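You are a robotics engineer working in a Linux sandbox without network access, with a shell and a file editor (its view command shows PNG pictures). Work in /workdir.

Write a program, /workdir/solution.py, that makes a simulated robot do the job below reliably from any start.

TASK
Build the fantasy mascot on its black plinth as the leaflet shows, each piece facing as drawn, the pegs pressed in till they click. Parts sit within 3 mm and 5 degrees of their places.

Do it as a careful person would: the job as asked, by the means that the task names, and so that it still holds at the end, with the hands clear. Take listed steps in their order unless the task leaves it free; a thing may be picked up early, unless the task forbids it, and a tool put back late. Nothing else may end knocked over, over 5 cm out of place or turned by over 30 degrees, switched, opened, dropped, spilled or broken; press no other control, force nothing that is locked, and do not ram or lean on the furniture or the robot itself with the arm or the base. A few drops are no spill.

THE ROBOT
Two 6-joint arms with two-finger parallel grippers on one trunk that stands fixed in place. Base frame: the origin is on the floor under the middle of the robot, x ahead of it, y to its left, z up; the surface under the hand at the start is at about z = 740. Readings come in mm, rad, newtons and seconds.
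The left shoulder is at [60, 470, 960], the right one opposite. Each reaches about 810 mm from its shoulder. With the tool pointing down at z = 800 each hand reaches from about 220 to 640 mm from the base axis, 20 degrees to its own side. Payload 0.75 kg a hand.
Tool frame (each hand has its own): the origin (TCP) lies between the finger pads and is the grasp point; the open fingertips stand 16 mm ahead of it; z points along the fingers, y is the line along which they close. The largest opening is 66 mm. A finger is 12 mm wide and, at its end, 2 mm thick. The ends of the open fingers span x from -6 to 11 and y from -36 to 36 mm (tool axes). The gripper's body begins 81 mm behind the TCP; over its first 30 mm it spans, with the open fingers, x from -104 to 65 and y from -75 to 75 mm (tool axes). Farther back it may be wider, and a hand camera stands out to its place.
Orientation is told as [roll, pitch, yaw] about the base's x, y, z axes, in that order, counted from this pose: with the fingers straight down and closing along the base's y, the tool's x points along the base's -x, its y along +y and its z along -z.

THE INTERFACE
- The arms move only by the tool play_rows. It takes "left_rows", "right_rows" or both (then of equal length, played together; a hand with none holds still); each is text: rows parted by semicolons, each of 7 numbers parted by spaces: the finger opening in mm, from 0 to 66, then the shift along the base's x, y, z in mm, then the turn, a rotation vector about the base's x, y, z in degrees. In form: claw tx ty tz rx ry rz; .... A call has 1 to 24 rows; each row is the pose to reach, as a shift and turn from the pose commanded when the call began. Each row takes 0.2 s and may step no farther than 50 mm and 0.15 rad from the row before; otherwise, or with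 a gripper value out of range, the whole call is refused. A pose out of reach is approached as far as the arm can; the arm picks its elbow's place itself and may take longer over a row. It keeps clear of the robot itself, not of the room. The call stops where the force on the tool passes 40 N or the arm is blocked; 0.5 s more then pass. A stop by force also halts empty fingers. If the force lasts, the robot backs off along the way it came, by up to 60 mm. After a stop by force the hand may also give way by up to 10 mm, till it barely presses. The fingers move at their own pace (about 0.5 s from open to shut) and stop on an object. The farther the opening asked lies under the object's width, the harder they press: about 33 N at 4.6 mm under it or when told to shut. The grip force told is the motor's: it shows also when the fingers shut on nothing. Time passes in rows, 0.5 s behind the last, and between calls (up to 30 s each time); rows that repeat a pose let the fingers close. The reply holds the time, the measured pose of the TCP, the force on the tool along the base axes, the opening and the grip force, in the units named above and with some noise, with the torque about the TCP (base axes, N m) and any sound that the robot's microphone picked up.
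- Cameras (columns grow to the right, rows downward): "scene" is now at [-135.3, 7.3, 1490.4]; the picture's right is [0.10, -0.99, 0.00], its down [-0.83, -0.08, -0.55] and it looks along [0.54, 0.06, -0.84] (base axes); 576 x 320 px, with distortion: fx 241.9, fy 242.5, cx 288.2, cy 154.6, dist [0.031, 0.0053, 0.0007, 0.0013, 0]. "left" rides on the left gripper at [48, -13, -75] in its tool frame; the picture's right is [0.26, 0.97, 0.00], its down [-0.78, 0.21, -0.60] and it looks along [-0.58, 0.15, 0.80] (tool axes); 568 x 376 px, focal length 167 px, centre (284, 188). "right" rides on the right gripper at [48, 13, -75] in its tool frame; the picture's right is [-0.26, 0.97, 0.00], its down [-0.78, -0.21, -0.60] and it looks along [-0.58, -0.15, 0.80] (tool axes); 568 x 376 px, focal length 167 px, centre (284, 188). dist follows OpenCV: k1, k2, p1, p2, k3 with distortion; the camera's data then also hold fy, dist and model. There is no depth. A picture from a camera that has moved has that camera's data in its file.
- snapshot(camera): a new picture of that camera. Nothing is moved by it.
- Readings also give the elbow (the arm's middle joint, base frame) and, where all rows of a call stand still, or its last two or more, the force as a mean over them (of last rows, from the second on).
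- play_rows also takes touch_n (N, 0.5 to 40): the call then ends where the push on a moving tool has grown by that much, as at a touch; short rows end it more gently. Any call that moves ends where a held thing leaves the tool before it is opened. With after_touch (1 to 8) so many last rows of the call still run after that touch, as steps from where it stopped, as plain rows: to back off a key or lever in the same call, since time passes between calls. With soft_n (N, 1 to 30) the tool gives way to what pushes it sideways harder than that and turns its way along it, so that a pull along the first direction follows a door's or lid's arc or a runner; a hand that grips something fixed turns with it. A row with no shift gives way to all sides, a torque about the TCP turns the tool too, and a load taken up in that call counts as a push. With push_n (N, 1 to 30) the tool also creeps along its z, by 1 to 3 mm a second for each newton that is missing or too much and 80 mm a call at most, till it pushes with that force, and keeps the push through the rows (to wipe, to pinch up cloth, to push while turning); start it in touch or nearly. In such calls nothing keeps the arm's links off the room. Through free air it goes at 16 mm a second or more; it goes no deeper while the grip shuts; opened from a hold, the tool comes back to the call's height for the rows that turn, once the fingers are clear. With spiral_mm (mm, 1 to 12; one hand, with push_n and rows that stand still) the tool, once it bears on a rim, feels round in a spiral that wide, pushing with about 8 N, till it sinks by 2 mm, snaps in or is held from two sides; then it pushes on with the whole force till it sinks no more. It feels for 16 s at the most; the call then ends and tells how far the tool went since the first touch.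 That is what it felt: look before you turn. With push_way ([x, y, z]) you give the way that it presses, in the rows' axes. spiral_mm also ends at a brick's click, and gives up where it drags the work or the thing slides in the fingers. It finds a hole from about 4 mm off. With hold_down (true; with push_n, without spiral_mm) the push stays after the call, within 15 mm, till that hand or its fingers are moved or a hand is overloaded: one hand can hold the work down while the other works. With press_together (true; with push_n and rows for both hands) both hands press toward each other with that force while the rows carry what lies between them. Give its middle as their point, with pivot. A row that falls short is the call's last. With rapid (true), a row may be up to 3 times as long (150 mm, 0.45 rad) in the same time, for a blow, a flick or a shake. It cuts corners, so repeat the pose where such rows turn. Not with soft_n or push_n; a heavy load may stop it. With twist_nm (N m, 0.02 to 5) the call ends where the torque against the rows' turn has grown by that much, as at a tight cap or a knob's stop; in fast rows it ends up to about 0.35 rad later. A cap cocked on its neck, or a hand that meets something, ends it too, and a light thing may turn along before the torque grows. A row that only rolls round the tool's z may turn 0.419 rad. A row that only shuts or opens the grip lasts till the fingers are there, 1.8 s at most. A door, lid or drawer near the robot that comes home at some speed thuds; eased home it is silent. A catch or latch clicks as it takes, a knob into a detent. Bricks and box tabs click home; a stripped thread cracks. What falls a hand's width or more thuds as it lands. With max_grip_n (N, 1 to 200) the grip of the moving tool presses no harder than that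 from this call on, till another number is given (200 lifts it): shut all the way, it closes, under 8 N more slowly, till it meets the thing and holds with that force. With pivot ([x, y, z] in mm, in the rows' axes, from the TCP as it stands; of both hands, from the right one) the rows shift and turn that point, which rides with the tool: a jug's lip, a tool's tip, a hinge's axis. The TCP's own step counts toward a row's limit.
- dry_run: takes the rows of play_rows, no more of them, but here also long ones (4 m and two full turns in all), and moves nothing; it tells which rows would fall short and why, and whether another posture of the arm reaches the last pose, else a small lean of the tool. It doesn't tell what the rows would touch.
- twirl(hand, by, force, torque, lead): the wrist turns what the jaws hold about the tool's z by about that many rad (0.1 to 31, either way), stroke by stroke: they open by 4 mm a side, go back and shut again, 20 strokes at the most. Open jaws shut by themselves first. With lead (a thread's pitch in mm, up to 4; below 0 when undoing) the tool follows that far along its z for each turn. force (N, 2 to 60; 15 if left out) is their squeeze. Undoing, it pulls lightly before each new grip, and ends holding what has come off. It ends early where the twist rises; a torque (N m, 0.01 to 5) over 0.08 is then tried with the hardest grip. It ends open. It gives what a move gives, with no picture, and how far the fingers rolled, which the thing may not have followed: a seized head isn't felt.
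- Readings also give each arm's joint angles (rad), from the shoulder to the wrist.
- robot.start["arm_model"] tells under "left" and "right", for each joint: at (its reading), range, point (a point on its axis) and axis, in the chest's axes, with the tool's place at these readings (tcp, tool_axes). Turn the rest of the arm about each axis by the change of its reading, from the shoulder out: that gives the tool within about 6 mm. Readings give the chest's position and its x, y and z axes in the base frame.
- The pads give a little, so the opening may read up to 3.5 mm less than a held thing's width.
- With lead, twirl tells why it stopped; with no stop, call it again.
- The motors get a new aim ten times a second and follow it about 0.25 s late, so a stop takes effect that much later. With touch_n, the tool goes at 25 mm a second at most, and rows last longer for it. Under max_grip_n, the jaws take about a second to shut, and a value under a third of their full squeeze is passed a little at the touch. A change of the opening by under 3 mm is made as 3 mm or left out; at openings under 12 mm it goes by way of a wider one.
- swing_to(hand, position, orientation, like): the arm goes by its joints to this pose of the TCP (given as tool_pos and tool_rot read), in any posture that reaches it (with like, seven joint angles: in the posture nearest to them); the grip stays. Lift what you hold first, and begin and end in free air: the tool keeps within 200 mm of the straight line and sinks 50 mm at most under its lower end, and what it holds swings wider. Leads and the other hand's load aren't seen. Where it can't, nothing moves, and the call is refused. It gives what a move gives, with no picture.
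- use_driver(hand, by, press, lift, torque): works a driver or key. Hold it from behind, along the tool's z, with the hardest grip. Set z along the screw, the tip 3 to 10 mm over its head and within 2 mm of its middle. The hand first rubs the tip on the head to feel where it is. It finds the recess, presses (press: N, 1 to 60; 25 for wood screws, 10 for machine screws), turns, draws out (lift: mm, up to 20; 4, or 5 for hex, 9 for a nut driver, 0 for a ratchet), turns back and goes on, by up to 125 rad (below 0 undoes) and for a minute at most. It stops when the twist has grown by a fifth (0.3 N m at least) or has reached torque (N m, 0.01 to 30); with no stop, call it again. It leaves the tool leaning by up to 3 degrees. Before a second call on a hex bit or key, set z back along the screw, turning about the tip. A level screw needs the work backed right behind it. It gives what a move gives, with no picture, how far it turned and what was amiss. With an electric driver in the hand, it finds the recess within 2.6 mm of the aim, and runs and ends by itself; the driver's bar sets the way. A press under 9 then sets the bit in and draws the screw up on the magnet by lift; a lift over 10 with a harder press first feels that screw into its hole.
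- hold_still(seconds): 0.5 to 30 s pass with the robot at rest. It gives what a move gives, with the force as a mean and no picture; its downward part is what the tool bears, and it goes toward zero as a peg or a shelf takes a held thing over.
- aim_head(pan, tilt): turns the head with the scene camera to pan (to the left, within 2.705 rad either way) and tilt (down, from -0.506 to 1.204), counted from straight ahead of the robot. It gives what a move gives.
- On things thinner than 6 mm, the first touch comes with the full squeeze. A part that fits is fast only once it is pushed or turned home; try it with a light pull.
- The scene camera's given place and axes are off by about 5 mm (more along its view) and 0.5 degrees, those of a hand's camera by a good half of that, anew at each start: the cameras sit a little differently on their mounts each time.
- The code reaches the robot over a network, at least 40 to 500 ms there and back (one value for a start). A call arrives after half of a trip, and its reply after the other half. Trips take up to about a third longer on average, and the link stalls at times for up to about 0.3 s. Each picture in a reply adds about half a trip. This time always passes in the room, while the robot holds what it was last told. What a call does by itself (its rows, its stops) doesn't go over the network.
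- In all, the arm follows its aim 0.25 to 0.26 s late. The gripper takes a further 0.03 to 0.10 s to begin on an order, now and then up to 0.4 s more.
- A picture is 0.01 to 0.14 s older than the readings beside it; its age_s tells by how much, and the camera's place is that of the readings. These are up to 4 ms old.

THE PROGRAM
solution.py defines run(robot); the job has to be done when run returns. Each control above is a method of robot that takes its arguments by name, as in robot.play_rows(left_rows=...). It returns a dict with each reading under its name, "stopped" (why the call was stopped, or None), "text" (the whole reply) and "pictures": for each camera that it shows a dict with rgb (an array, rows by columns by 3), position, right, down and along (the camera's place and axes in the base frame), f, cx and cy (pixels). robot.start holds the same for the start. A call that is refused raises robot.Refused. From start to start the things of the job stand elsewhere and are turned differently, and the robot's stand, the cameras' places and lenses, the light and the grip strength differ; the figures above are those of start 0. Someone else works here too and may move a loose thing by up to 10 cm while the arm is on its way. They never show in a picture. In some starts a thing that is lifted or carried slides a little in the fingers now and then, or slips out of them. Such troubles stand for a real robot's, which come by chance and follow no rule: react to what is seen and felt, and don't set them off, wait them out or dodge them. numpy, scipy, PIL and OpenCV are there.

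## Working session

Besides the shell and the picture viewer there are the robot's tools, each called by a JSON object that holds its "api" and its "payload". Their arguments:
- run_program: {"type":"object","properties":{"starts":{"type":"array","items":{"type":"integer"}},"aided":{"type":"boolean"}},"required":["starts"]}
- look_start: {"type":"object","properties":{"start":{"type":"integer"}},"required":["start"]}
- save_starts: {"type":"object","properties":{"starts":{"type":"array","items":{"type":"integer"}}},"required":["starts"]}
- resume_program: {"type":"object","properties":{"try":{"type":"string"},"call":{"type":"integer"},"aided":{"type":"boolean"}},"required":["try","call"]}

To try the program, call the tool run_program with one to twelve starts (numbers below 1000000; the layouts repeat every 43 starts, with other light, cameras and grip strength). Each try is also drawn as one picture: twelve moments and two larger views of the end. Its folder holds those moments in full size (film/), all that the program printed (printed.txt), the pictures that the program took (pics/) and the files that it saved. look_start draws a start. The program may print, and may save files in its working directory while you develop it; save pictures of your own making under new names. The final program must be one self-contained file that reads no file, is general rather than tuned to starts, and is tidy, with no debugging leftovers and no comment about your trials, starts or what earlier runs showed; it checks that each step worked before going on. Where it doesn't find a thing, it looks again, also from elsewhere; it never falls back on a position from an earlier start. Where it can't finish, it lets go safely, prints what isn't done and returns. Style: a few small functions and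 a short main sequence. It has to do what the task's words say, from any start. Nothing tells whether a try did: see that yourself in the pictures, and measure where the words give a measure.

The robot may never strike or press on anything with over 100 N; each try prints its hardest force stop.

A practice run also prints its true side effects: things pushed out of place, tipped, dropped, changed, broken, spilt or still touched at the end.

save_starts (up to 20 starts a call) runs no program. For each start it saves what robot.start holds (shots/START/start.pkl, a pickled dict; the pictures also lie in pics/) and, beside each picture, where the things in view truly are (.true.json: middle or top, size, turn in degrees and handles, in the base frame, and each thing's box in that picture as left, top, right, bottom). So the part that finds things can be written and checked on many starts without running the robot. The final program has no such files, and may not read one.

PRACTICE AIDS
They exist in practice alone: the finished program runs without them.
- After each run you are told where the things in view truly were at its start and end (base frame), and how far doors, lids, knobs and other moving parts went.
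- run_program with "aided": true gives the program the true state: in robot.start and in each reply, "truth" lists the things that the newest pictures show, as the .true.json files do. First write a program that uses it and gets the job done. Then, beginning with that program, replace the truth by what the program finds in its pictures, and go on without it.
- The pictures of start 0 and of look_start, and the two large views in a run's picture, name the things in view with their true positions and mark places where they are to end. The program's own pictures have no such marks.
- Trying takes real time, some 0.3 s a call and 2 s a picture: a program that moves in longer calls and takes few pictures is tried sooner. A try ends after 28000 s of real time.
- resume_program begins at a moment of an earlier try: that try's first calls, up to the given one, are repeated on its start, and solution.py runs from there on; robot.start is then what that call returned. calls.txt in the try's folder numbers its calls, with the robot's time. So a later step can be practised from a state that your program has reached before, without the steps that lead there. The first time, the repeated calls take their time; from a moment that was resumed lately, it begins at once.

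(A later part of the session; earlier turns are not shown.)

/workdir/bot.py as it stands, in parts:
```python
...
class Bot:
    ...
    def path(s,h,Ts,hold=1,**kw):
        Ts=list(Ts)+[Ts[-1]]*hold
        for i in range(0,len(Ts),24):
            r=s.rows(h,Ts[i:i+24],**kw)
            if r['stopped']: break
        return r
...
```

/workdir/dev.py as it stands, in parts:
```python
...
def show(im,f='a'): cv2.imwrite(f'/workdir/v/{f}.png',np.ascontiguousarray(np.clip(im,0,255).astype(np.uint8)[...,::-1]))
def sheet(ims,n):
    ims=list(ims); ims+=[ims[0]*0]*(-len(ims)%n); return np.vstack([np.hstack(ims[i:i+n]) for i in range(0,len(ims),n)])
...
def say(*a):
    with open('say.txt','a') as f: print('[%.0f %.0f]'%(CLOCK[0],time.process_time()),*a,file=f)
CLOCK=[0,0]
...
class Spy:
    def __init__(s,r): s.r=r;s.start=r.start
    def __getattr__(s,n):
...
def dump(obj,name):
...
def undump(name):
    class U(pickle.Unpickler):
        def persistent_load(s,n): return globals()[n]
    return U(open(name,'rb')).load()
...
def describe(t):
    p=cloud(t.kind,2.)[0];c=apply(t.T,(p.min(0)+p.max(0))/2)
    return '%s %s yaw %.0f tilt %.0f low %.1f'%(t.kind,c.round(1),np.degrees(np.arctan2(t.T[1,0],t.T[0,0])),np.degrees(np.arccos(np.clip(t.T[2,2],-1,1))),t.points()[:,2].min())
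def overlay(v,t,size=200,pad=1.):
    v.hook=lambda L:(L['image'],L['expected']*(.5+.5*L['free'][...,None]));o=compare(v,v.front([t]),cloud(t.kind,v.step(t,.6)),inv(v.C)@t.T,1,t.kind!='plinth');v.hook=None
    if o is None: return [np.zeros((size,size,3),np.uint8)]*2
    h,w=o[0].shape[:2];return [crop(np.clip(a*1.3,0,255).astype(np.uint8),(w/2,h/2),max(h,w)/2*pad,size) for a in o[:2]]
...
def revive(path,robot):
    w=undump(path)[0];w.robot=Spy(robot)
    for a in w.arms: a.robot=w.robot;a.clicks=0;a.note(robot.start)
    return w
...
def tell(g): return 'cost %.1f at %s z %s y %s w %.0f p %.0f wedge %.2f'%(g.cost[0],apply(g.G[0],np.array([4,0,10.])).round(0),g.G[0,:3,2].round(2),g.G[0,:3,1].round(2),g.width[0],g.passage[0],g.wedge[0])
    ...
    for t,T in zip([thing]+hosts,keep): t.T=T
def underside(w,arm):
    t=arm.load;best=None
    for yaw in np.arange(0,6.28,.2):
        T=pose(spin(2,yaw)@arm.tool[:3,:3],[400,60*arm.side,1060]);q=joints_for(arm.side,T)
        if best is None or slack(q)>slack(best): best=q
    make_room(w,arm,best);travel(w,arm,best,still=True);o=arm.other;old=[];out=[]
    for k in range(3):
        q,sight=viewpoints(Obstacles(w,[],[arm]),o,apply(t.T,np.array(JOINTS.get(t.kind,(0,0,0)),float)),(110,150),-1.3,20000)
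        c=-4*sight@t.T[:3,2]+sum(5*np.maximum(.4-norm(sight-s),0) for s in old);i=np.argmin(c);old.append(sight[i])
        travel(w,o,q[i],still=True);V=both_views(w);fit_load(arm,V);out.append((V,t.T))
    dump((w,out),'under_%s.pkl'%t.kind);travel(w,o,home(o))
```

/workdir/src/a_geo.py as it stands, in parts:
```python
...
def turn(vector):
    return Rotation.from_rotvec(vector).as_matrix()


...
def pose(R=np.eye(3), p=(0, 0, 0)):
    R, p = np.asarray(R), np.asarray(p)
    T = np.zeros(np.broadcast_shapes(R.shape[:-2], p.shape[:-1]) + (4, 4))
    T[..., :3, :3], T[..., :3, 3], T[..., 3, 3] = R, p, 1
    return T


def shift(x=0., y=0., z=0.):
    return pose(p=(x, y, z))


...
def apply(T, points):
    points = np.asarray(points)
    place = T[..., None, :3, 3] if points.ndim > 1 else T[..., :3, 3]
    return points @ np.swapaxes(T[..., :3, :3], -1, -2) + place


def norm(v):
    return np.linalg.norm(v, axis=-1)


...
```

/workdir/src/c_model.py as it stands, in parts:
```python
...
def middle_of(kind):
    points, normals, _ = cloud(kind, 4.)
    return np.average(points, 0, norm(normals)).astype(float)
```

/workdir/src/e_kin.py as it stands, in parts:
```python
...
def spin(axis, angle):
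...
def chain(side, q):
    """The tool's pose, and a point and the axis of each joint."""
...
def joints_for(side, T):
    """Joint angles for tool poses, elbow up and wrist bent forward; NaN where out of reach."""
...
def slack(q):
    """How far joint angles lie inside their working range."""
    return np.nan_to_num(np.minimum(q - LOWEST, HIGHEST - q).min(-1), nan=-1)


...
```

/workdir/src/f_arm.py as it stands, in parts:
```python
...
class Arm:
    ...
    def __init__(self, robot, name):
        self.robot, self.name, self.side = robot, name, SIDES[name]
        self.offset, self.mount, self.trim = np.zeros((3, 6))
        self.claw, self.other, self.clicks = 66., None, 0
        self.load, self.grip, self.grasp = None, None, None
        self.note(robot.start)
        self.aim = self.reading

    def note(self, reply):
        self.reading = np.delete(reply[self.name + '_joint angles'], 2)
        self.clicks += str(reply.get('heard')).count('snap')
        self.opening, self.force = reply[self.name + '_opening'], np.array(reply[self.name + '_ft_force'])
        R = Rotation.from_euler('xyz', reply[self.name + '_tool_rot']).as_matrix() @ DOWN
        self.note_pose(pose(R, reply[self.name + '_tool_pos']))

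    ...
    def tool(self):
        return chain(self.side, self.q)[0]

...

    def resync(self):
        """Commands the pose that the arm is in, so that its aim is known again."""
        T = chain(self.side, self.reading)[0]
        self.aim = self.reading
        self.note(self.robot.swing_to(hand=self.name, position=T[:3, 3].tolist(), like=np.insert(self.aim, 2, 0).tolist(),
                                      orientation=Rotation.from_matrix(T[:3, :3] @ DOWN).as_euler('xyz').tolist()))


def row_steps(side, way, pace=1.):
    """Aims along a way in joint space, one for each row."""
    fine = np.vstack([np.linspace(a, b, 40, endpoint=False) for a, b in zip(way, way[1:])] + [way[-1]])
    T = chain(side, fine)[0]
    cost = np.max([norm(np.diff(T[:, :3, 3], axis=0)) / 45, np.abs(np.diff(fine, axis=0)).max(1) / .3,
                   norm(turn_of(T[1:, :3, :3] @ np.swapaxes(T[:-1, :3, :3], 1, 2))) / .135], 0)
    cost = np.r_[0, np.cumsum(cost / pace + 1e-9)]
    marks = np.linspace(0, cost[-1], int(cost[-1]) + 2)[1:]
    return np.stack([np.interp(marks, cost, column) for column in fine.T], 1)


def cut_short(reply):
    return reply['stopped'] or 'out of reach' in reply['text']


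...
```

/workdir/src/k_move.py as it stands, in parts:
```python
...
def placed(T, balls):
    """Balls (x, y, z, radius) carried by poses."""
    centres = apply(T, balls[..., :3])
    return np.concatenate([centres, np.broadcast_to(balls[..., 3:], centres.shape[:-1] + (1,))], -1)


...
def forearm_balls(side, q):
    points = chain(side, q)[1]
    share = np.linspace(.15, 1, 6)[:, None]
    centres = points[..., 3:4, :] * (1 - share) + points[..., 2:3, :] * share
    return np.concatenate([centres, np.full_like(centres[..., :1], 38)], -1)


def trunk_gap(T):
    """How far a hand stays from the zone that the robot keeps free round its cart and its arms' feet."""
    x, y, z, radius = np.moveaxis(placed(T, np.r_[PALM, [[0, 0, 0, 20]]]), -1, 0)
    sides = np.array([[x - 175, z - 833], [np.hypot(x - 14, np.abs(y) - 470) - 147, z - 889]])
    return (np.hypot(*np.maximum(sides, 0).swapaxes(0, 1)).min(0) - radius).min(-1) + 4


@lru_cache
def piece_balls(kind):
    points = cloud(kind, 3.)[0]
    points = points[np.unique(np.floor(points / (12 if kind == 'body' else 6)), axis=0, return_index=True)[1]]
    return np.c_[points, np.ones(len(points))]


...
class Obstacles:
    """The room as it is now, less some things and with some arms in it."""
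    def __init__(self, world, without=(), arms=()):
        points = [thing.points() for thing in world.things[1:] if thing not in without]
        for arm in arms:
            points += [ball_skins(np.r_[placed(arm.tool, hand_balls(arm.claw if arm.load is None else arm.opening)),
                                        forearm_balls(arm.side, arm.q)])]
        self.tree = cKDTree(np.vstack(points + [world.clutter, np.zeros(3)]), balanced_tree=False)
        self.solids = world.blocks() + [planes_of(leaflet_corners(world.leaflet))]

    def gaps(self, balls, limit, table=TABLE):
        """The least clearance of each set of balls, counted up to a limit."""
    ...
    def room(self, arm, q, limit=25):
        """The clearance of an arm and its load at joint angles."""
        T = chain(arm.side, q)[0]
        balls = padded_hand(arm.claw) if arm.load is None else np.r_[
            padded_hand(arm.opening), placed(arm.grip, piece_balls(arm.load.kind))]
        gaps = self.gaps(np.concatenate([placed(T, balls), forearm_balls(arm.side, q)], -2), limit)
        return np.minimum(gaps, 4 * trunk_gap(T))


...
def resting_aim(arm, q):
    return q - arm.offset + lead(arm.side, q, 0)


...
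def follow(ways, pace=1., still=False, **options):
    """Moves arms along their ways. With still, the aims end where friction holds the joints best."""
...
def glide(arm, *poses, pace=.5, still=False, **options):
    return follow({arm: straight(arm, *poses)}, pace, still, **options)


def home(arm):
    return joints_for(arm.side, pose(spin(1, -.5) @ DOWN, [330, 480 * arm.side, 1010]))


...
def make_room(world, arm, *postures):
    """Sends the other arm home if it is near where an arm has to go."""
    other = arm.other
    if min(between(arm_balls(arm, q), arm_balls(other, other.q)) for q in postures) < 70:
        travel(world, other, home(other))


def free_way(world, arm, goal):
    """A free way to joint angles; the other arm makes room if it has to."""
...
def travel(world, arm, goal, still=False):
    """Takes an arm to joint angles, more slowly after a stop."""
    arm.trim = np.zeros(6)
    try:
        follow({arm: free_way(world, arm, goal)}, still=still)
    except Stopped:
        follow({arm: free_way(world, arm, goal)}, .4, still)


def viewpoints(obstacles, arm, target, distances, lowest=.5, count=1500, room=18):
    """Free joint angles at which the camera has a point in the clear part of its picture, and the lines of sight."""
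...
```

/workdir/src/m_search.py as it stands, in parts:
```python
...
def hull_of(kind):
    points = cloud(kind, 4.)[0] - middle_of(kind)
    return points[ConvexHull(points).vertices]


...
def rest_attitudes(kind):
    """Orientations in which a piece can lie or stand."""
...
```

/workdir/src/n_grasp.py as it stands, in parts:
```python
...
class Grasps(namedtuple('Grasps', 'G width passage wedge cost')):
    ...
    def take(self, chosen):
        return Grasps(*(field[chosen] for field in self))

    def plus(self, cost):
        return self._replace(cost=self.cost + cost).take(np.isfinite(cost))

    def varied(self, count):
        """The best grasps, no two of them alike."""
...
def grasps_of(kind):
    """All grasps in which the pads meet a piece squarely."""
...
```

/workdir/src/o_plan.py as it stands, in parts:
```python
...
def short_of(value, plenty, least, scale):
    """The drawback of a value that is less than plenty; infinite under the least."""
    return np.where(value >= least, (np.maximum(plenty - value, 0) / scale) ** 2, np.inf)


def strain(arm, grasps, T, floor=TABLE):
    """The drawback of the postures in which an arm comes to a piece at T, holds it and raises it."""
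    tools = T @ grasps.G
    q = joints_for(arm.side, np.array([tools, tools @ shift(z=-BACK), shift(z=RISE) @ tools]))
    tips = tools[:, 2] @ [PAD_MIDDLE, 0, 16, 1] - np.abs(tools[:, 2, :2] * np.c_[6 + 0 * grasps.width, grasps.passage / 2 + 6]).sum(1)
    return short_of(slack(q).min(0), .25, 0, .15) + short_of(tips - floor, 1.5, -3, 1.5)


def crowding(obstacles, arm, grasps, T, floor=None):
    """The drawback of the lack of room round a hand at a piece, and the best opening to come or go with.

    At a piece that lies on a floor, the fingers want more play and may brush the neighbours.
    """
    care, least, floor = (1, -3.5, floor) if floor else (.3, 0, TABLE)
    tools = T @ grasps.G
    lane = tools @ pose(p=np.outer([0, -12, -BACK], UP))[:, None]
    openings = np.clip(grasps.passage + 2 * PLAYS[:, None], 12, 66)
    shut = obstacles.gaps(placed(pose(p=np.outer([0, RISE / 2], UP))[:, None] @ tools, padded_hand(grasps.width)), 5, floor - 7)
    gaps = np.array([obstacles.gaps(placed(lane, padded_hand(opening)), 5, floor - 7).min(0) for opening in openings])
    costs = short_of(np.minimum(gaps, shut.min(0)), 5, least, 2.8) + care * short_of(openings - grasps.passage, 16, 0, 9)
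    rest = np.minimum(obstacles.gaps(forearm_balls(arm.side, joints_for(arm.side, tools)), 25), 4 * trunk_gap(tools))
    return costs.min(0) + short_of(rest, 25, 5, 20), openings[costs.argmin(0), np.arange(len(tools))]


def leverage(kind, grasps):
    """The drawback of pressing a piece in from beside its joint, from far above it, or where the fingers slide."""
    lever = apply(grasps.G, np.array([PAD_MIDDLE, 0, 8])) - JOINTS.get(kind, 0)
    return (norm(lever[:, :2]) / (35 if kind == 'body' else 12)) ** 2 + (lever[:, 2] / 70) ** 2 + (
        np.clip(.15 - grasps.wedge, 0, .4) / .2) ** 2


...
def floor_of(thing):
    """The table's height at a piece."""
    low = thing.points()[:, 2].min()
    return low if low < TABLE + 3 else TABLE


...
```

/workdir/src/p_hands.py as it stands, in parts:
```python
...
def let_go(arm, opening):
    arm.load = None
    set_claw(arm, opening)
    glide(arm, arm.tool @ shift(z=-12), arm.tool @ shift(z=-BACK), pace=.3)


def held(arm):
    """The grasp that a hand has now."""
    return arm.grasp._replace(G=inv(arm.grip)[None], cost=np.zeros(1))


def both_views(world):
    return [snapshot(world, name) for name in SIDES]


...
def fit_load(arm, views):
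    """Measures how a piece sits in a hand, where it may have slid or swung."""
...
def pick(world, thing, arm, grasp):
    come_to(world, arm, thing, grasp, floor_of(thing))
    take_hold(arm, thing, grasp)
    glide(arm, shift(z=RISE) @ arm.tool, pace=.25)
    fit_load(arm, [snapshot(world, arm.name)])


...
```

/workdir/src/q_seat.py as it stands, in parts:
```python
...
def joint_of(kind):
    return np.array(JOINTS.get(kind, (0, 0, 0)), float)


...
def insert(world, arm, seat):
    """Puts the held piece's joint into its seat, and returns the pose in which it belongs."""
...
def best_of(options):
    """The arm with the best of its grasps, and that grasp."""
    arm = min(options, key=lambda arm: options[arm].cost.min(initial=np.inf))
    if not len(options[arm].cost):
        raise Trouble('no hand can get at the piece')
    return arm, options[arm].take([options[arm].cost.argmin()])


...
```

```bash
cd /workdir && paste runs/031_start19/calls.txt runs/032_start19/calls.txt runs/017_start19/calls.txt | sed -n '1,6p;100,102p;176,200p;340,350p'; cat runs/032_start19/say.txt | cut -c1-200; ls runs/032_start19
```

```text
1 0.9 s swing_to	1 0.9 s swing_to	1 0.9 s swing_to
2 1.8 s swing_to	2 1.8 s swing_to	2 1.8 s swing_to
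3 4.3 s play_rows	3 4.3 s play_rows	3 4.3 s play_rows
4 5.8 s aim_head	4 5.8 s aim_head	4 5.8 s aim_head
5 6.1 s snapshot	5 6.1 s snapshot	5 6.1 s snapshot
6 13.0 s play_rows	6 13.0 s play_rows	6 13.0 s play_rows
100 145.1 s snapshot	100 145.1 s snapshot	100 145.1 s snapshot
101 147.8 s play_rows	101 147.8 s play_rows	101 147.8 s play_rows
102 148.1 s snapshot	102 148.1 s snapshot	102 148.1 s snapshot
176 265.9 s snapshot	176 265.9 s snapshot	176 265.9 s snapshot
177 268.8 s play_rows	177 268.8 s play_rows	177 268.8 s play_rows
178 269.0 s snapshot	178 269.0 s snapshot	178 269.0 s snapshot
179 271.8 s play_rows	179 271.8 s play_rows	179 271.8 s play_rows
180 272.0 s snapshot	180 272.0 s snapshot	180 272.0 s snapshot
181 276.1 s play_rows	181 276.1 s play_rows	
182 276.4 s snapshot	182 276.4 s snapshot	
183 278.3 s play_rows	183 278.3 s play_rows	
184 279.8 s play_rows	184 279.8 s play_rows	
185 281.8 s play_rows	185 281.8 s play_rows	
186 283.4 s play_rows	186 283.4 s play_rows	
187 285.2 s play_rows	187 285.2 s play_rows	
188 286.4 s play_rows	188 286.4 s play_rows	
189 287.7 s play_rows	189 287.7 s play_rows	
190 289.5 s play_rows	190 289.5 s play_rows	
191 289.7 s snapshot	191 289.7 s snapshot	
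192 295.4 s play_rows	192 295.4 s play_rows	
193 299.9 s play_rows	193 299.9 s play_rows	
194 300.1 s snapshot	194 300.1 s snapshot	
195 300.5 s snapshot	195 300.5 s snapshot	
196 303.3 s play_rows	196 303.3 s play_rows	
197 304.9 s play_rows	197 304.9 s play_rows	
198 306.4 s play_rows	198 306.4 s play_rows	
199 306.7 s snapshot	199 306.7 s snapshot	
200 307.0 s snapshot	200 307.0 s snapshot	
340 522.0 s play_rows	340 521.3 s play_rows	
341 523.6 s play_rows	341 522.9 s play_rows	
342 524.9 s play_rows	342 524.4 s play_rows	
343 526.6 s play_rows	343 526.1 s play_rows	
344 526.9 s snapshot	344 526.4 s snapshot	
345 527.2 s snapshot	345 526.7 s snapshot	
346 534.0 s play_rows	346 533.8 s play_rows	
347 534.3 s snapshot	347 534.0 s snapshot	
348 536.3 s play_rows	348 536.2 s play_rows	
349 537.9 s play_rows	349 538.0 s play_rows	
350 539.6 s play_rows	350 539.5 s play_rows	
[0 3] PLAN 3 hind leg left 1 cost 17.0 at [-6. -3.  3.] z [0.04 0.97 0.26] y [ 0.99 -0.   -0.16] w 35 p 35 wedge 0.05 hind leg [638.6 167.7 751.3] yaw 165 tilt 89 low 736.1
[534 3]   match hind leg [0.136] [4347.] [-0.3  0.5  0.2] mm [0.5 0.2 1.1] deg
[538 3]   at grasp [-1.  -1.9 -3.6] mm [ 0.1 -0.1  0.1] deg [-5.   2.4  0.1]
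[540 3]   at grasp [-0.7 -2.9 -2.3] mm [ 0.4  0.1 -0.4] deg [ 1.4 -0.2  0.7]
[542 3]   shut hind leg 0.0 [34.828]
calls.txt
film
film.png
pics
printed.txt
say.txt
solution.py
state.pkl
```

```bash
cd /workdir && paste runs/031_start19/calls.txt runs/032_start19/calls.txt | awk -F'\t' '$1!=$2' | head -8; paste runs/031_start19/calls.txt runs/032_start19/calls.txt | sed -n '214,226p'; python - <<'E'
import cv2,numpy as np,glob,os
for f in sorted(glob.glob('/workdir/runs/032_start19/pics/*.png'))[:40]:
    g=f.replace('032','031')
    print(os.path.basename(f), os.path.exists(g) and np.abs(cv2.imread(f).astype(int)-cv2.imread(g)).mean())
E
```

```text
224 336.4 s play_rows	224 336.2 s play_rows
225 338.3 s play_rows	225 338.1 s play_rows
226 339.8 s play_rows	226 339.6 s play_rows
227 341.4 s play_rows	227 341.2 s play_rows
228 342.5 s play_rows	228 342.3 s play_rows
229 343.8 s play_rows	229 343.6 s play_rows
230 345.6 s play_rows	230 345.4 s play_rows
231 345.8 s snapshot	231 345.6 s snapshot
214 321.2 s play_rows	214 321.2 s play_rows
215 322.4 s play_rows	215 322.4 s play_rows
216 323.9 s play_rows	216 323.9 s play_rows
217 325.2 s play_rows	217 325.2 s play_rows
218 327.0 s play_rows	218 327.0 s play_rows
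219 327.2 s snapshot	219 327.2 s snapshot
220 327.6 s snapshot	220 327.6 s snapshot
221 332.4 s play_rows	221 332.4 s play_rows
222 332.6 s snapshot	222 332.6 s snapshot
223 334.6 s play_rows	223 334.6 s play_rows
224 336.4 s play_rows	224 336.2 s play_rows
225 338.3 s play_rows	225 338.1 s play_rows
226 339.8 s play_rows	226 339.6 s play_rows
393_right.png False
395_left.png False
```

```bash
cd /workdir && cat >> src/p_hands.py <<'E'


def lay_down(world, arm):
    """Puts the held piece down on a free part of the table."""
    thing, count = arm.load, 4000
    R = spin(2, RANDOM.uniform(-np.pi, np.pi, count)) @ RANDOM.choice(rest_attitudes(thing.kind), count)
    heights = -(R[:, 2] @ hull_of(thing.kind).T).min(1)
    places = np.c_[RANDOM.uniform([240, -520], [560, 520], (count, 2)), TABLE + heights]
    poses, obstacles = pose(R, places - R @ middle_of(thing.kind)), Obstacles(world, [thing])
    free = obstacles.gaps(placed(poses, piece_balls(thing.kind)[::4]), 45, 0)
    ways = held(arm).take(np.zeros(count, int))._replace(G=poses @ inv(arm.grip))
    reach = norm(places[:, :2] - [60, 470 * arm.side])
    ways = ways.plus(strain(arm, ways, pose()) + short_of(free, 45, 8, 15) + heights / 4 + ((reach - 400) / 150) ** 2).varied(60)
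    way = best_of({arm: ways.plus(crowding(obstacles, arm, ways, pose())[0])})[1]
    q = joints_for(arm.side, shift(z=RISE) @ way.G[0])
    make_room(world, arm, q)
    travel(world, arm, q)
    glide(arm, way.G[0], pace=.15)
    let_go(arm, crowding(obstacles, arm, way, pose())[1][0])
E
cat > solution.py <<'E'
import sys; sys.path.insert(0,'/workdir')
from dev import *
def run(robot):
    w=revive('/workdir/runs/017_start19/survey.pkl',robot);CLOCK[1]=180
    try:
        for kind in ('body','head','flame','neck','tail'):
            t=next(t for t in w.things if t.kind==kind)
            P=[]
            for arm in w.arms:
                g=grasps_of(kind);g=g.plus(strain(arm,g,t.T,floor_of(t))+leverage(kind,g)*(kind in('body','head'))).varied(200)
                if len(g.cost): g=g.plus(crowding(Obstacles(w,[t]),arm,g,t.T,floor_of(t))[0])
                P.append(g)
            arm,g=best_of(dict(zip(w.arms,P)));say('PLAN',kind,arm.name,tell(g),describe(t))
            pick(w,t,arm,g);underside(w,arm);lay_down(w,arm);say('laid',describe(t))
    finally: dump((w,MOVES,VIEWS[-60:]),'state.pkl')
E
python - <<'E'
s=open('/workdir/dev.py').read()
a=s.index('def underside')
s=s[:a]+'''def underside(w,arm):
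    t=arm.load;n=3000
    R=spin(2,RANDOM.uniform(-3.2,3.2,n))@turn(RANDOM.normal(size=(n,3))*(.3 if t.kind in('body','head') else 1))@arm.tool[:3,:3]
    T=pose(R,[400,60*arm.side,1040]);q=joints_for(arm.side,T);down=-(T@arm.grip)[:,:3,2]
    best=q[np.argmax(np.minimum(slack(q),.2)*10+down@[0,-arm.side*.8,0])]
    make_room(w,arm,best);travel(w,arm,best,still=True);o=arm.other;old=[];out=[]
    for k in range(4):
        q,sight=viewpoints(Obstacles(w,[],[arm]),o,apply(t.T,joint_of(t.kind)),(100,150),-1.3,30000)
        c=-4*sight@t.T[:3,2]+sum(5*np.maximum(.5-norm(sight-s),0) for s in old);i=np.argmin(c);old.append(sight[i])
        travel(w,o,q[i],still=True);V=both_views(w);fit_load(arm,V);out.append((V,t.T))
    dump((w,out),'under_%s.pkl'%t.kind);travel(w,o,home(o))
'''
open('/workdir/dev.py','w').write(s)
E
```

```text
(no output)
```

{"api": "resume_program", "payload": {"try": "017_start19", "call": 180}}

```text
start 19: the program crashed; ended at 279 s after 4 calls; force stops 0; side effects: none; picture: runs/033_start19/film.png
truly, at the start (base frame, mm): mascot plinth middle [452.0, 11.0, 751.0], turned -3.0 degrees; mascot body middle [258.0, 135.0, 773.0], turned -79.0 degrees; front leg middle [500.0, 385.0, 749.0], turned 141.0 degrees; front leg middle [417.0, 395.0, 749.0], turned 101.0 degrees; big hind leg middle [633.0, 156.0, 754.0], turned 165.0 degrees; big hind leg middle [549.0, 372.0, 750.0], turned 18.0 degrees; back spine middle [340.0, -195.0, 771.0], turned -90.0 degrees; back spine middle [340.0, -237.0, 771.0], turned 90.0 degrees; back spine middle [341.0, -282.0, 771.0], turned 0.0 degrees; back spine middle [340.0, -327.0, 771.0], turned -90.0 degrees; back spine middle [340.0, -369.0, 771.0], turned 90.0 degrees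; ruffed neck middle [244.0, 310.0, 757.0], turned 107.0 degrees; curved tail middle [533.0, 310.0, 748.0], turned -3.0 degrees; left wing middle [616.0, -186.0, 744.0], turned 114.0 degrees; right wing middle [286.0, -476.0, 747.0], turned 164.0 degrees; mascot head middle [324.0, 424.0, 761.0], turned 167.0 degrees
truly, at the end (base frame, mm): mascot plinth middle [452.0, 11.0, 751.0], turned -3.0 degrees; mascot body middle [258.0, 135.0, 773.0], turned -79.0 degrees; front leg middle [500.0, 385.0, 749.0], turned 141.0 degrees; front leg middle [417.0, 395.0, 749.0], turned 101.0 degrees; big hind leg middle [633.0, 156.0, 754.0], turned 165.0 degrees; big hind leg middle [546.0, 370.0, 750.0], turned 14.0 degrees; ruffed neck middle [244.0, 310.0, 757.0], turned 107.0 degrees; curved tail middle [533.0, 310.0, 748.0], turned -3.0 degrees; left wing middle [616.0, -186.0, 744.0], turned 114.0 degrees; right wing middle [286.0, -476.0, 747.0], turned 164.0 degrees; mascot head middle [324.0, 424.0, 761.0], turned 167.0 degrees; tail flame middle [273.0, -36.0, 747.0], turned 85.0 degrees; right horn middle [242.0, -239.0, 747.0], turned -32.0 degrees; small drying block middle [454.0, 240.0, 751.0], turned -84.0 degrees; large drying block middle [420.0, -282.0, 751.0], turned -90.0 degrees
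Traceback (most recent call last):
  File "solution.py", line 14, in run
    pick(w,t,arm,g);underside(w,arm);lay_down(w,arm);say('laid',describe(t))
    ~~~~^^^^^^^^^^^
  File "/workdir/src/p_hands.py", line 109, in pick
    take_hold(arm, thing, grasp)
    ~~~~~~~~~^^^^^^^^^^^^^^^^^^^
  File "/workdir/src/p_hands.py", line 19, in take_hold
    steer(arm, T @ shift(z=-10), .4)
    ~~~~~^^^^^^^^^^^^^^^^^^^^^^^^^^^
  File "/workdir/src/p_hands.py", line 11, in steer
    glide(arm, T, pace=pace, still=True)
    ~~~~~^^^^^^^^^^^^^^^^^^^^^^^^^^^^^^^
  File "/workdir/src/k_move.py", line 174, in glide
    return follow({arm: straight(arm, *poses)}, pace, still, **options)
  File "/workdir/src/k_move.py", line 155, in follow
    arm.resync()
    ~~~~~~~~~~^^
  File "/workdir/src/f_arm.py", line 52, in resync
    self.note(self.robot.swing_to(hand=self.name, position=T[:3, 3].tolist(), like=np.insert(self.aim, 2, 0).tolist(),
              ~~~~~~~~~~~~~~~~~~~^^^^^^^^^^^^^^^^^^^^^^^^^^^^^^^^^^^^^^^^^^^^^^^^^^^^^^^^^^^^^^^^^^^^^^^^^^^^^^^^^^^^^
  File "/workdir/dev.py", line 21, in call
    o=getattr(s.r,n)(**k);CLOCK[1]+=1
Refused: it found no way there; nothing moved
```

```bash
cd /workdir && ./L
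```

```text
[0 1] PLAN body right cost 2.9 at [ 1. -0.  2.] z [-0.67 -0.   -0.74] y [-0.  1. -0.] w 58 p 58 wedge -0.02 body [265.2 140.3 769.2] yaw -78 tilt 0 low 735.5
[277 2]   match body [0.126] [14922.] [-2.4  1.1 -0.4] mm [-0.5  0.  -0.3] deg
[279 2]    TEXT 183 play_rows ["right hand out of reach, approached as far as the arm can: row 2 (row 2: the arm would meet the robot's body; short by 9.0 mm and 0.0 rad)"]
[279 2] CUT ["right hand out of reach, approached as far as the arm can: row 2 (row 2: the arm would meet the robot's body; short by 9.0 mm and 0.0 rad)"]
```

```bash
cd /workdir && cat > t.py <<'E'
import dev
from dev import *
w,M,V=undump('runs/033_start19/state.pkl')
m=M[-1];a=w.arms[1]
for q in list(m[1])+[m[3]]:
    T=chain(-1,q)[0];b=placed(T,PALM)
    print(q.round(2),T[:3,3].round(),trunk_gap(T).round(1))
for name,q in (('aim',m[2]),('reading',m[3]-a.offset)):
    T=chain(-1,q)[0];print(name,T.round(2),trunk_gap(T).round(1));print(placed(T,PALM).round())
print(a.offset)
E
timeout 100 python t.py; ls -t t[0-9].py
```

```text
[1.07 0.81 1.4  0.97 0.55 1.68] [273. 100. 800.] 43.1
[1.08 0.84 1.35 0.96 0.55 1.71] [272. 109. 793.] 38.2
[1.09 0.88 1.31 0.95 0.55 1.73] [270. 118. 786.] 33.9
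[1.1  0.92 1.26 0.93 0.55 1.76] [269. 127. 778.] 30.3
[1.09 0.89 1.3  0.96 0.55 1.72] [270. 120. 783.] 32.9
aim [[ -0.32   0.93  -0.15 240.28]
 [  0.73   0.35   0.59 127.75]
 [  0.61   0.08  -0.79 776.41]
 [  0.     0.     0.     1.  ]] 6.6
[[201.  54. 845.  26.]
 [219.  60. 846.  26.]
 [237.  67. 848.  26.]
 [254.  73. 849.  26.]
 [272.  80. 851.  26.]
 [290.  86. 852.  26.]
 [308.  93. 854.  26.]
 [227. 103. 874.  22.]
 [251. 112. 877.  22.]
 [269.  34. 846.  26.]
 [275.  21. 832.  26.]
 [260.  51. 879.  38.]
 [266.  30. 907.  38.]
 [271.   9. 935.  38.]
 [269.  18. 811.  19.]
 [272.   6. 827.  19.]
 [285.  24. 813.  19.]
 [288.  12. 828.  19.]
 [275.   3. 799.  19.]
 [278.  -9. 815.  19.]
 [292.   9. 800.  19.]
 [295.  -2. 816.  19.]]
reading [[ -0.32   0.93  -0.17 238.  ]
 [  0.74   0.36   0.57 113.9 ]
 [  0.59   0.05  -0.8  763.9 ]
 [  0.     0.     0.     1.  ]] 3.7
[[201.  41. 835.  26.]
 [218.  48. 836.  26.]
 [236.  55. 837.  26.]
 [254.  62. 838.  26.]
 [272.  68. 839.  26.]
 [289.  75. 840.  26.]
 [307.  82. 841.  26.]
 [227.  92. 863.  22.]
 [251. 101. 864.  22.]
 [269.  22. 836.  26.]
 [275.   9. 821.  26.]
 [260.  40. 868.  38.]
 [266.  20. 897.  38.]
 [272.   0. 925.  38.]
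 [268.   5. 801.  19.]
 [271.  -6. 817.  19.]
 [285.  11. 802.  19.]
 [288.   0. 818.  19.]
 [274. -10. 789.  19.]
 [278. -21. 805.  19.]
 [291.  -3. 790.  19.]
 [294. -15. 806.  19.]]
[-0.055 -0.012  0.003  0.174 -0.035 -0.024]
t3.py
t2.py
t1.py
```

```bash
cd /workdir && python - <<'E'
s=open('src/k_move.py').read()
a=s.index('def trunk_gap');b=s.index('@lru_cache\ndef piece_balls')
s=s[:a]+'''def trunk_gap(arm, q):
    """How far a hand stays, by its readings, from the zone that the robot keeps free round its cart and its arms' feet."""
    rail = np.c_[box((-18, 18), (-75, 75), (-80, -110)), np.full(8, 6)]
    x, y, z, radius = np.moveaxis(placed(chain(arm.side, q - arm.offset)[0], np.r_[PALM, rail, [[0, 0, 0, 20]]]), -1, 0)
    sides = np.array([[x - 175, z - 833], [np.hypot(x - 14, np.abs(y) - 470) - 147, z - 889]])
    return (np.hypot(*np.maximum(sides, 0).swapaxes(0, 1)).min(0) - radius).min(-1)


'''+s[b:]
s=s.replace("4 * trunk_gap(T))","4 * trunk_gap(arm, q))")
s=s.replace('''        follow({arm: free_way(world, arm, goal)}, .4, still)
''','''        follow({arm: free_way(world, arm, goal)}, .4, still)
    if arm.astray:
        arm.resync()
''')
open('src/k_move.py','w').write(s)
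s=open('src/o_plan.py').read()
s=s.replace('''    rest = np.minimum(obstacles.gaps(forearm_balls(arm.side, joints_for(arm.side, tools)), 25), 4 * trunk_gap(tools))
''','''    q = joints_for(arm.side, lane[::2])
    rest = np.minimum(obstacles.gaps(forearm_balls(arm.side, q), 25), 4 * trunk_gap(arm, q)).min(0)
''')
open('src/o_plan.py','w').write(s)
s=open('src/f_arm.py').read()
a=s.index('    def resync');b=s.index('def row_steps')
s=s[:a]+'''    def resync(self):
        """Commands the pose that the arm is in, so that its aim is known again."""
        self.aim, self.astray = resting_aim(self, self.q), True
        T = chain(self.side, self.aim)[0]
        with suppress(self.robot.Refused):
            reply = self.robot.swing_to(hand=self.name, position=T[:3, 3].tolist(), like=np.insert(self.aim, 2, 0).tolist(),
                                        orientation=Rotation.from_matrix(T[:3, :3] @ DOWN).as_euler('xyz').tolist())
            self.note(reply)
            self.astray = bool(cut_short(reply))


'''+s[b:]
s=s.replace("self.claw, self.other, self.clicks = 66., None, 0","self.claw, self.other, self.clicks, self.astray = 66., None, 0, True")
open('src/f_arm.py','w').write(s)
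s=open('dev.py').read()
s=s.replace("def __init__(s,r): s.r=r;s.start=r.start","def __init__(s,r): s.r=r;s.start=r.start;s.Refused=r.Refused")
s=s.replace("a.clicks=0;a.note","a.clicks=0;a.astray=False;a.note")
open('dev.py','w').write(s)
E
grep -n "trunk_gap" src/*.py | cut -c1-120
```

```text
src/k_move.py:32:def trunk_gap(arm, q):
src/k_move.py:85:        return np.minimum(gaps, 4 * trunk_gap(arm, q))
src/o_plan.py:57:    rest = np.minimum(obstacles.gaps(forearm_balls(arm.side, q), 25), 4 * trunk_gap(arm, q)).min(0)
```

{"api": "resume_program", "payload": {"try": "017_start19", "call": 180}}

```text
start 19: the program ran to its end; ended at 681 s after 153 calls; force stops 0; side effects: none; picture: runs/034_start19/film.png
truly, at the start (base frame, mm): mascot plinth middle [452.0, 11.0, 751.0], turned -3.0 degrees; mascot body middle [258.0, 135.0, 773.0], turned -79.0 degrees; front leg middle [500.0, 385.0, 749.0], turned 141.0 degrees; front leg middle [417.0, 395.0, 749.0], turned 101.0 degrees; big hind leg middle [633.0, 156.0, 754.0], turned 165.0 degrees; big hind leg middle [549.0, 372.0, 750.0], turned 18.0 degrees; back spine middle [340.0, -195.0, 771.0], turned -90.0 degrees; back spine middle [340.0, -237.0, 771.0], turned 90.0 degrees; back spine middle [341.0, -282.0, 771.0], turned 0.0 degrees; back spine middle [340.0, -327.0, 771.0], turned -90.0 degrees; back spine middle [340.0, -369.0, 771.0], turned 90.0 degrees; ruffed neck middle [244.0, 310.0, 757.0], turned 107.0 degrees; curved tail middle [533.0, 310.0, 748.0], turned -3.0 degrees; left wing middle [616.0, -186.0, 744.0], turned 114.0 degrees; right wing middle [286.0, -476.0, 747.0], turned 164.0 degrees; mascot head middle [324.0, 424.0, 761.0], turned 167.0 degrees
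truly, at the end (base frame, mm): mascot plinth middle [452.0, 11.0, 751.0], turned -3.0 degrees; mascot body middle [271.0, 139.0, 773.0], turned -145.0 degrees; big hind leg middle [633.0, 156.0, 754.0], turned 165.0 degrees; big hind leg middle [546.0, 370.0, 750.0], turned 14.0 degrees; ruffed neck middle [300.0, 275.0, 757.0], turned 31.0 degrees; curved tail middle [267.0, 38.0, 748.0], turned 107.0 degrees; left wing middle [616.0, -186.0, 744.0], turned 114.0 degrees; right wing middle [286.0, -476.0, 747.0], turned 164.0 degrees; left horn middle [521.0, -447.0, 744.0], turned -21.0 degrees; left ear middle [502.0, -469.0, 745.0], turned -134.0 degrees; right horn middle [242.0, -239.0, 747.0], turned -32.0 degrees; right ear middle [449.0, -139.0, 745.0], turned -36.0 degrees; small drying block middle [454.0, 240.0, 751.0], turned -84.0 degrees; large drying block middle [420.0, -282.0, 751.0], turned -90.0 degrees
```

```bash
cd /workdir && ./L
```

```text
[0 1] PLAN body left cost 3.0 at [-1. -0. -8.] z [ 0.05 -0.   -1.  ] y [-0.  1. -0.] w 57 p 58 wedge -0.12 body [265.2 140.3 769.2] yaw -78 tilt 0 low 735.5
[278 3]   match body [0.242] [20032.] [ 1.8 -2.4  0.9] mm [-0.3  0.7 -0.3] deg
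[288 3]   at grasp [ 0.5 -0.  -1.1] mm [-0.1 -0.1  0. ] deg [ 0.8 -0.4 -1.2]
[289 3]   shut body 57.0 [56.766]
[291 7]   match body [0.374] [38407.] [ 0.2 -0.6 -0.2] mm [-0.3 -0.2  0.2] deg
[312 12]   match body [0.361] [50333.] [-0.3 -0.1  0.5] mm [-0.1  0.1  0. ] deg
[320 16]   match body [0.369] [50142.] [-0.  0.  0.] mm [-0.  0. -0.] deg
[332 21]   match body [0.382] [50992.] [-0.1  0.1 -0.1] mm [-0.  0.  0.] deg
[349 26]   match body [0.374] [48838.] [ 0.1 -0.1  0. ] mm [ 0. -0.  0.] deg
[368 27] laid body [275.3 143.9 771.9] yaw -145 tilt 0 low 738.2
[368 28] PLAN head left cost 1.8 at [18.  0. -6.] z [ 0.54 -0.   -0.84] y [-0. -1.  0.] w 49 p 50 wedge -0.11 head [322.  429.2 759.9] yaw 167 tilt 0 low 738.1
[374 28]   match head [0.196] [6503.] [ 0.5  0.2 -0.4] mm [0.3 0.  0.3] deg
[379 28]   at grasp [0.6 0.1 0.6] mm [0.  0.1 0. ] deg [ 0.   0.5 -0.9]
[381 28]   shut head 47.7 [48.728]
[383 29]   match head [0.237] [12415.] [ 0.   0.5 -0. ] mm [ 0.3 -0.4  0.1] deg
[396 32]   match head [0.26] [20261.] [0.2 0.1 0.9] mm [ 0.  -0.5 -0. ] deg
[404 35]   match head [0.267] [17521.] [ 0.  -0.1  0.1] mm [-0.3 -0.1 -0. ] deg
[419 39]   match head [0.28] [20022.] [ 0.  -0.1  0. ] mm [-0.1 -0.3 -0.1] deg
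[444 45]   match head [0.193] [12438.] [-0.3  0.1 -1. ] mm [0.5 0.7 0.1] deg
[463 48] laid head [470.9 501.2 761.5] yaw 88 tilt 0 low 739.7
[463 48] PLAN flame left cost 0.8 at [0. 0. 9.] z [-0. -1. -0.] y [ 1.   -0.    0.02] w 27 p 28 wedge -0.12 flame [281.5 -31.1 744.4] yaw 85 tilt 94 low 737.0
[468 48]   match flame [0.165] [1141.] [-1.4 -0.5  0.6] mm [-0.3  0.3  0.5] deg
[475 48]   at grasp [ 0.3  0.2 -1.7] mm [-0.1 -0.  -0.2] deg [-3.   7.7  1.3]
[477 48]   at grasp [ 0.  -0.7 -2. ] mm [ 0.1 -0.  -0.2] deg [-1.8  6.1  1.3]
[479 48]   shut flame 26.7 [27.345]
[481 48]   match flame [0.196] [2018.] [-0.3 -0.7  0.4] mm [ 0.4  0.  -1.2] deg
[492 50]   match flame [0.273] [2767.] [-0.1  1.5 -0.8] mm [-0.1  0.1  0.9] deg
[502 52]   match flame [0.258] [2839.] [ 0.  -0.4  0.3] mm [-0.1  0.  -0.7] deg
[511 53]   match flame [0.272] [2992.] [-0.1  0.6 -0.4] mm [0.1 0.1 0.2] deg
[519 55]   match flame [0.272] [3789.] [ 0.1 -0.7  0.5] mm [ 0.4 -0.1 -0.4] deg
[538 55] laid flame [378.6 506.4 747.1] yaw -50 tilt 93 low 739.6
[538 56] PLAN neck left cost 0.2 at [-0. -1.  9.] z [-0.68  0.18 -0.71] y [0.26 0.97 0.  ] w 42 p 43 wedge -0.15 neck [245.2 314.7 754.4] yaw 107 tilt 59 low 737.4
[547 56]   match neck [0.194] [3022.] [ 0.2  0.5 -0.3] mm [-0.5  0.6  0.8] deg
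[554 56]   at grasp [-0.5 -0.1 -0.9] mm [-0. -0. -0.] deg [-1.4  0.2  3.8]
[556 56]   shut neck 39.0 [41.533]
[557 56]   match neck [0.222] [6114.] [ 0.3 -0.4  1.2] mm [ 1.4 -0.3  0.1] deg
[572 59]   match neck [0.308] [9105.] [ 0.3 -0.2  1.6] mm [0.1 0.4 0. ] deg
[579 60]   match neck [0.357] [10772.] [ 0.2 -0.   0.2] mm [ 0.2 -0.2  0.2] deg
[589 63]   match neck [0.302] [8308.] [-0.4  0.1 -0.2] mm [0.  0.5 0. ] deg
[596 64]   match neck [0.304] [8936.] [ 0.1 -0.2  0. ] mm [-0.3 -0.3 -0.2] deg
[614 66] laid neck [301.2 279.5 756.2] yaw 31 tilt 59 low 739.3
[614 66] PLAN tail left cost 3.1 at [25.  2. 56.] z [-0.48 -0.84  0.26] y [-0.87  0.5   0.  ] w 17 p 18 wedge 0.11 tail [535.9 319.  745.3] yaw -3 tilt 94 low 736.5
[618 67]   match tail [0.221] [1618.] [-0.7  1.9 -0.1] mm [-1.2 -0.1 -2.6] deg
[625 67]   at grasp [ 1.   0.1 -1. ] mm [ 0.2  0.1 -0. ] deg [-5.4  1.2 -0.8]
[626 67]   at grasp [ 0.1 -0.3 -1.9] mm [ 0.2 -0.1  0. ] deg [ 3.3 -1.2 -1.3]
[629 67]   shut tail 15.6 [16.972]
[631 67]   match tail [0.344] [2257.] [-0.7 -1.5 -0. ] mm [0.2 0.2 0. ] deg
[644 68]   match tail [0.494] [3178.] [ 0.5  0.5 -0.3] mm [ 0.8 -0.6  0.2] deg
[644 69]   wide match [0.453 0.504] [3165. 3177.] [ 0.7  0.8 -0.2] mm [ 1.  -0.7  0.1] deg
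[649 70]   match tail [0.522] [3286.] [ 0.7  0.9 -0.2] mm [ 1.2 -0.7  0.1] deg
[649 71]   wide match [0.407 0.408] [3265. 3270.] [1.  1.5 0. ] mm [ 1.3 -0.8 -0.4] deg
[657 73]   match tail [0.286] [5237.] [-0.2 -0.7 -0.1] mm [ 0.  -0.   1.2] deg
[665 75]   match tail [0.428] [2726.] [-0.3 -0.2 -0.2] mm [0.4 0.1 0.3] deg
[665 76]   wide match [0.42  0.422] [2714. 2717.] [-0.4 -0.3 -0.3] mm [0.4 0.1 0.4] deg
[680 77] laid tail [277.3  38.2 748.1] yaw 99 tilt 106 low 738.4
```

```bash
cd /workdir && cat > t.py <<'E'
import dev
from dev import *
ims=[]
for kind in ('body','head','flame'):
    w,out=undump('runs/034_start19/under_%s.pkl'%kind);t=next(t for t in w.things if t.kind==kind)
    for V,T in out:
        t.T=T;v=V[1];ims+=overlay(v,t,330)[:1]
    for V,T in out:
        t.T=T;v=V[1];ims+=overlay(v,t,330)[1:]
show(sheet(ims,4))
E
timeout 100 python t.py
```

```text
(no output)
```

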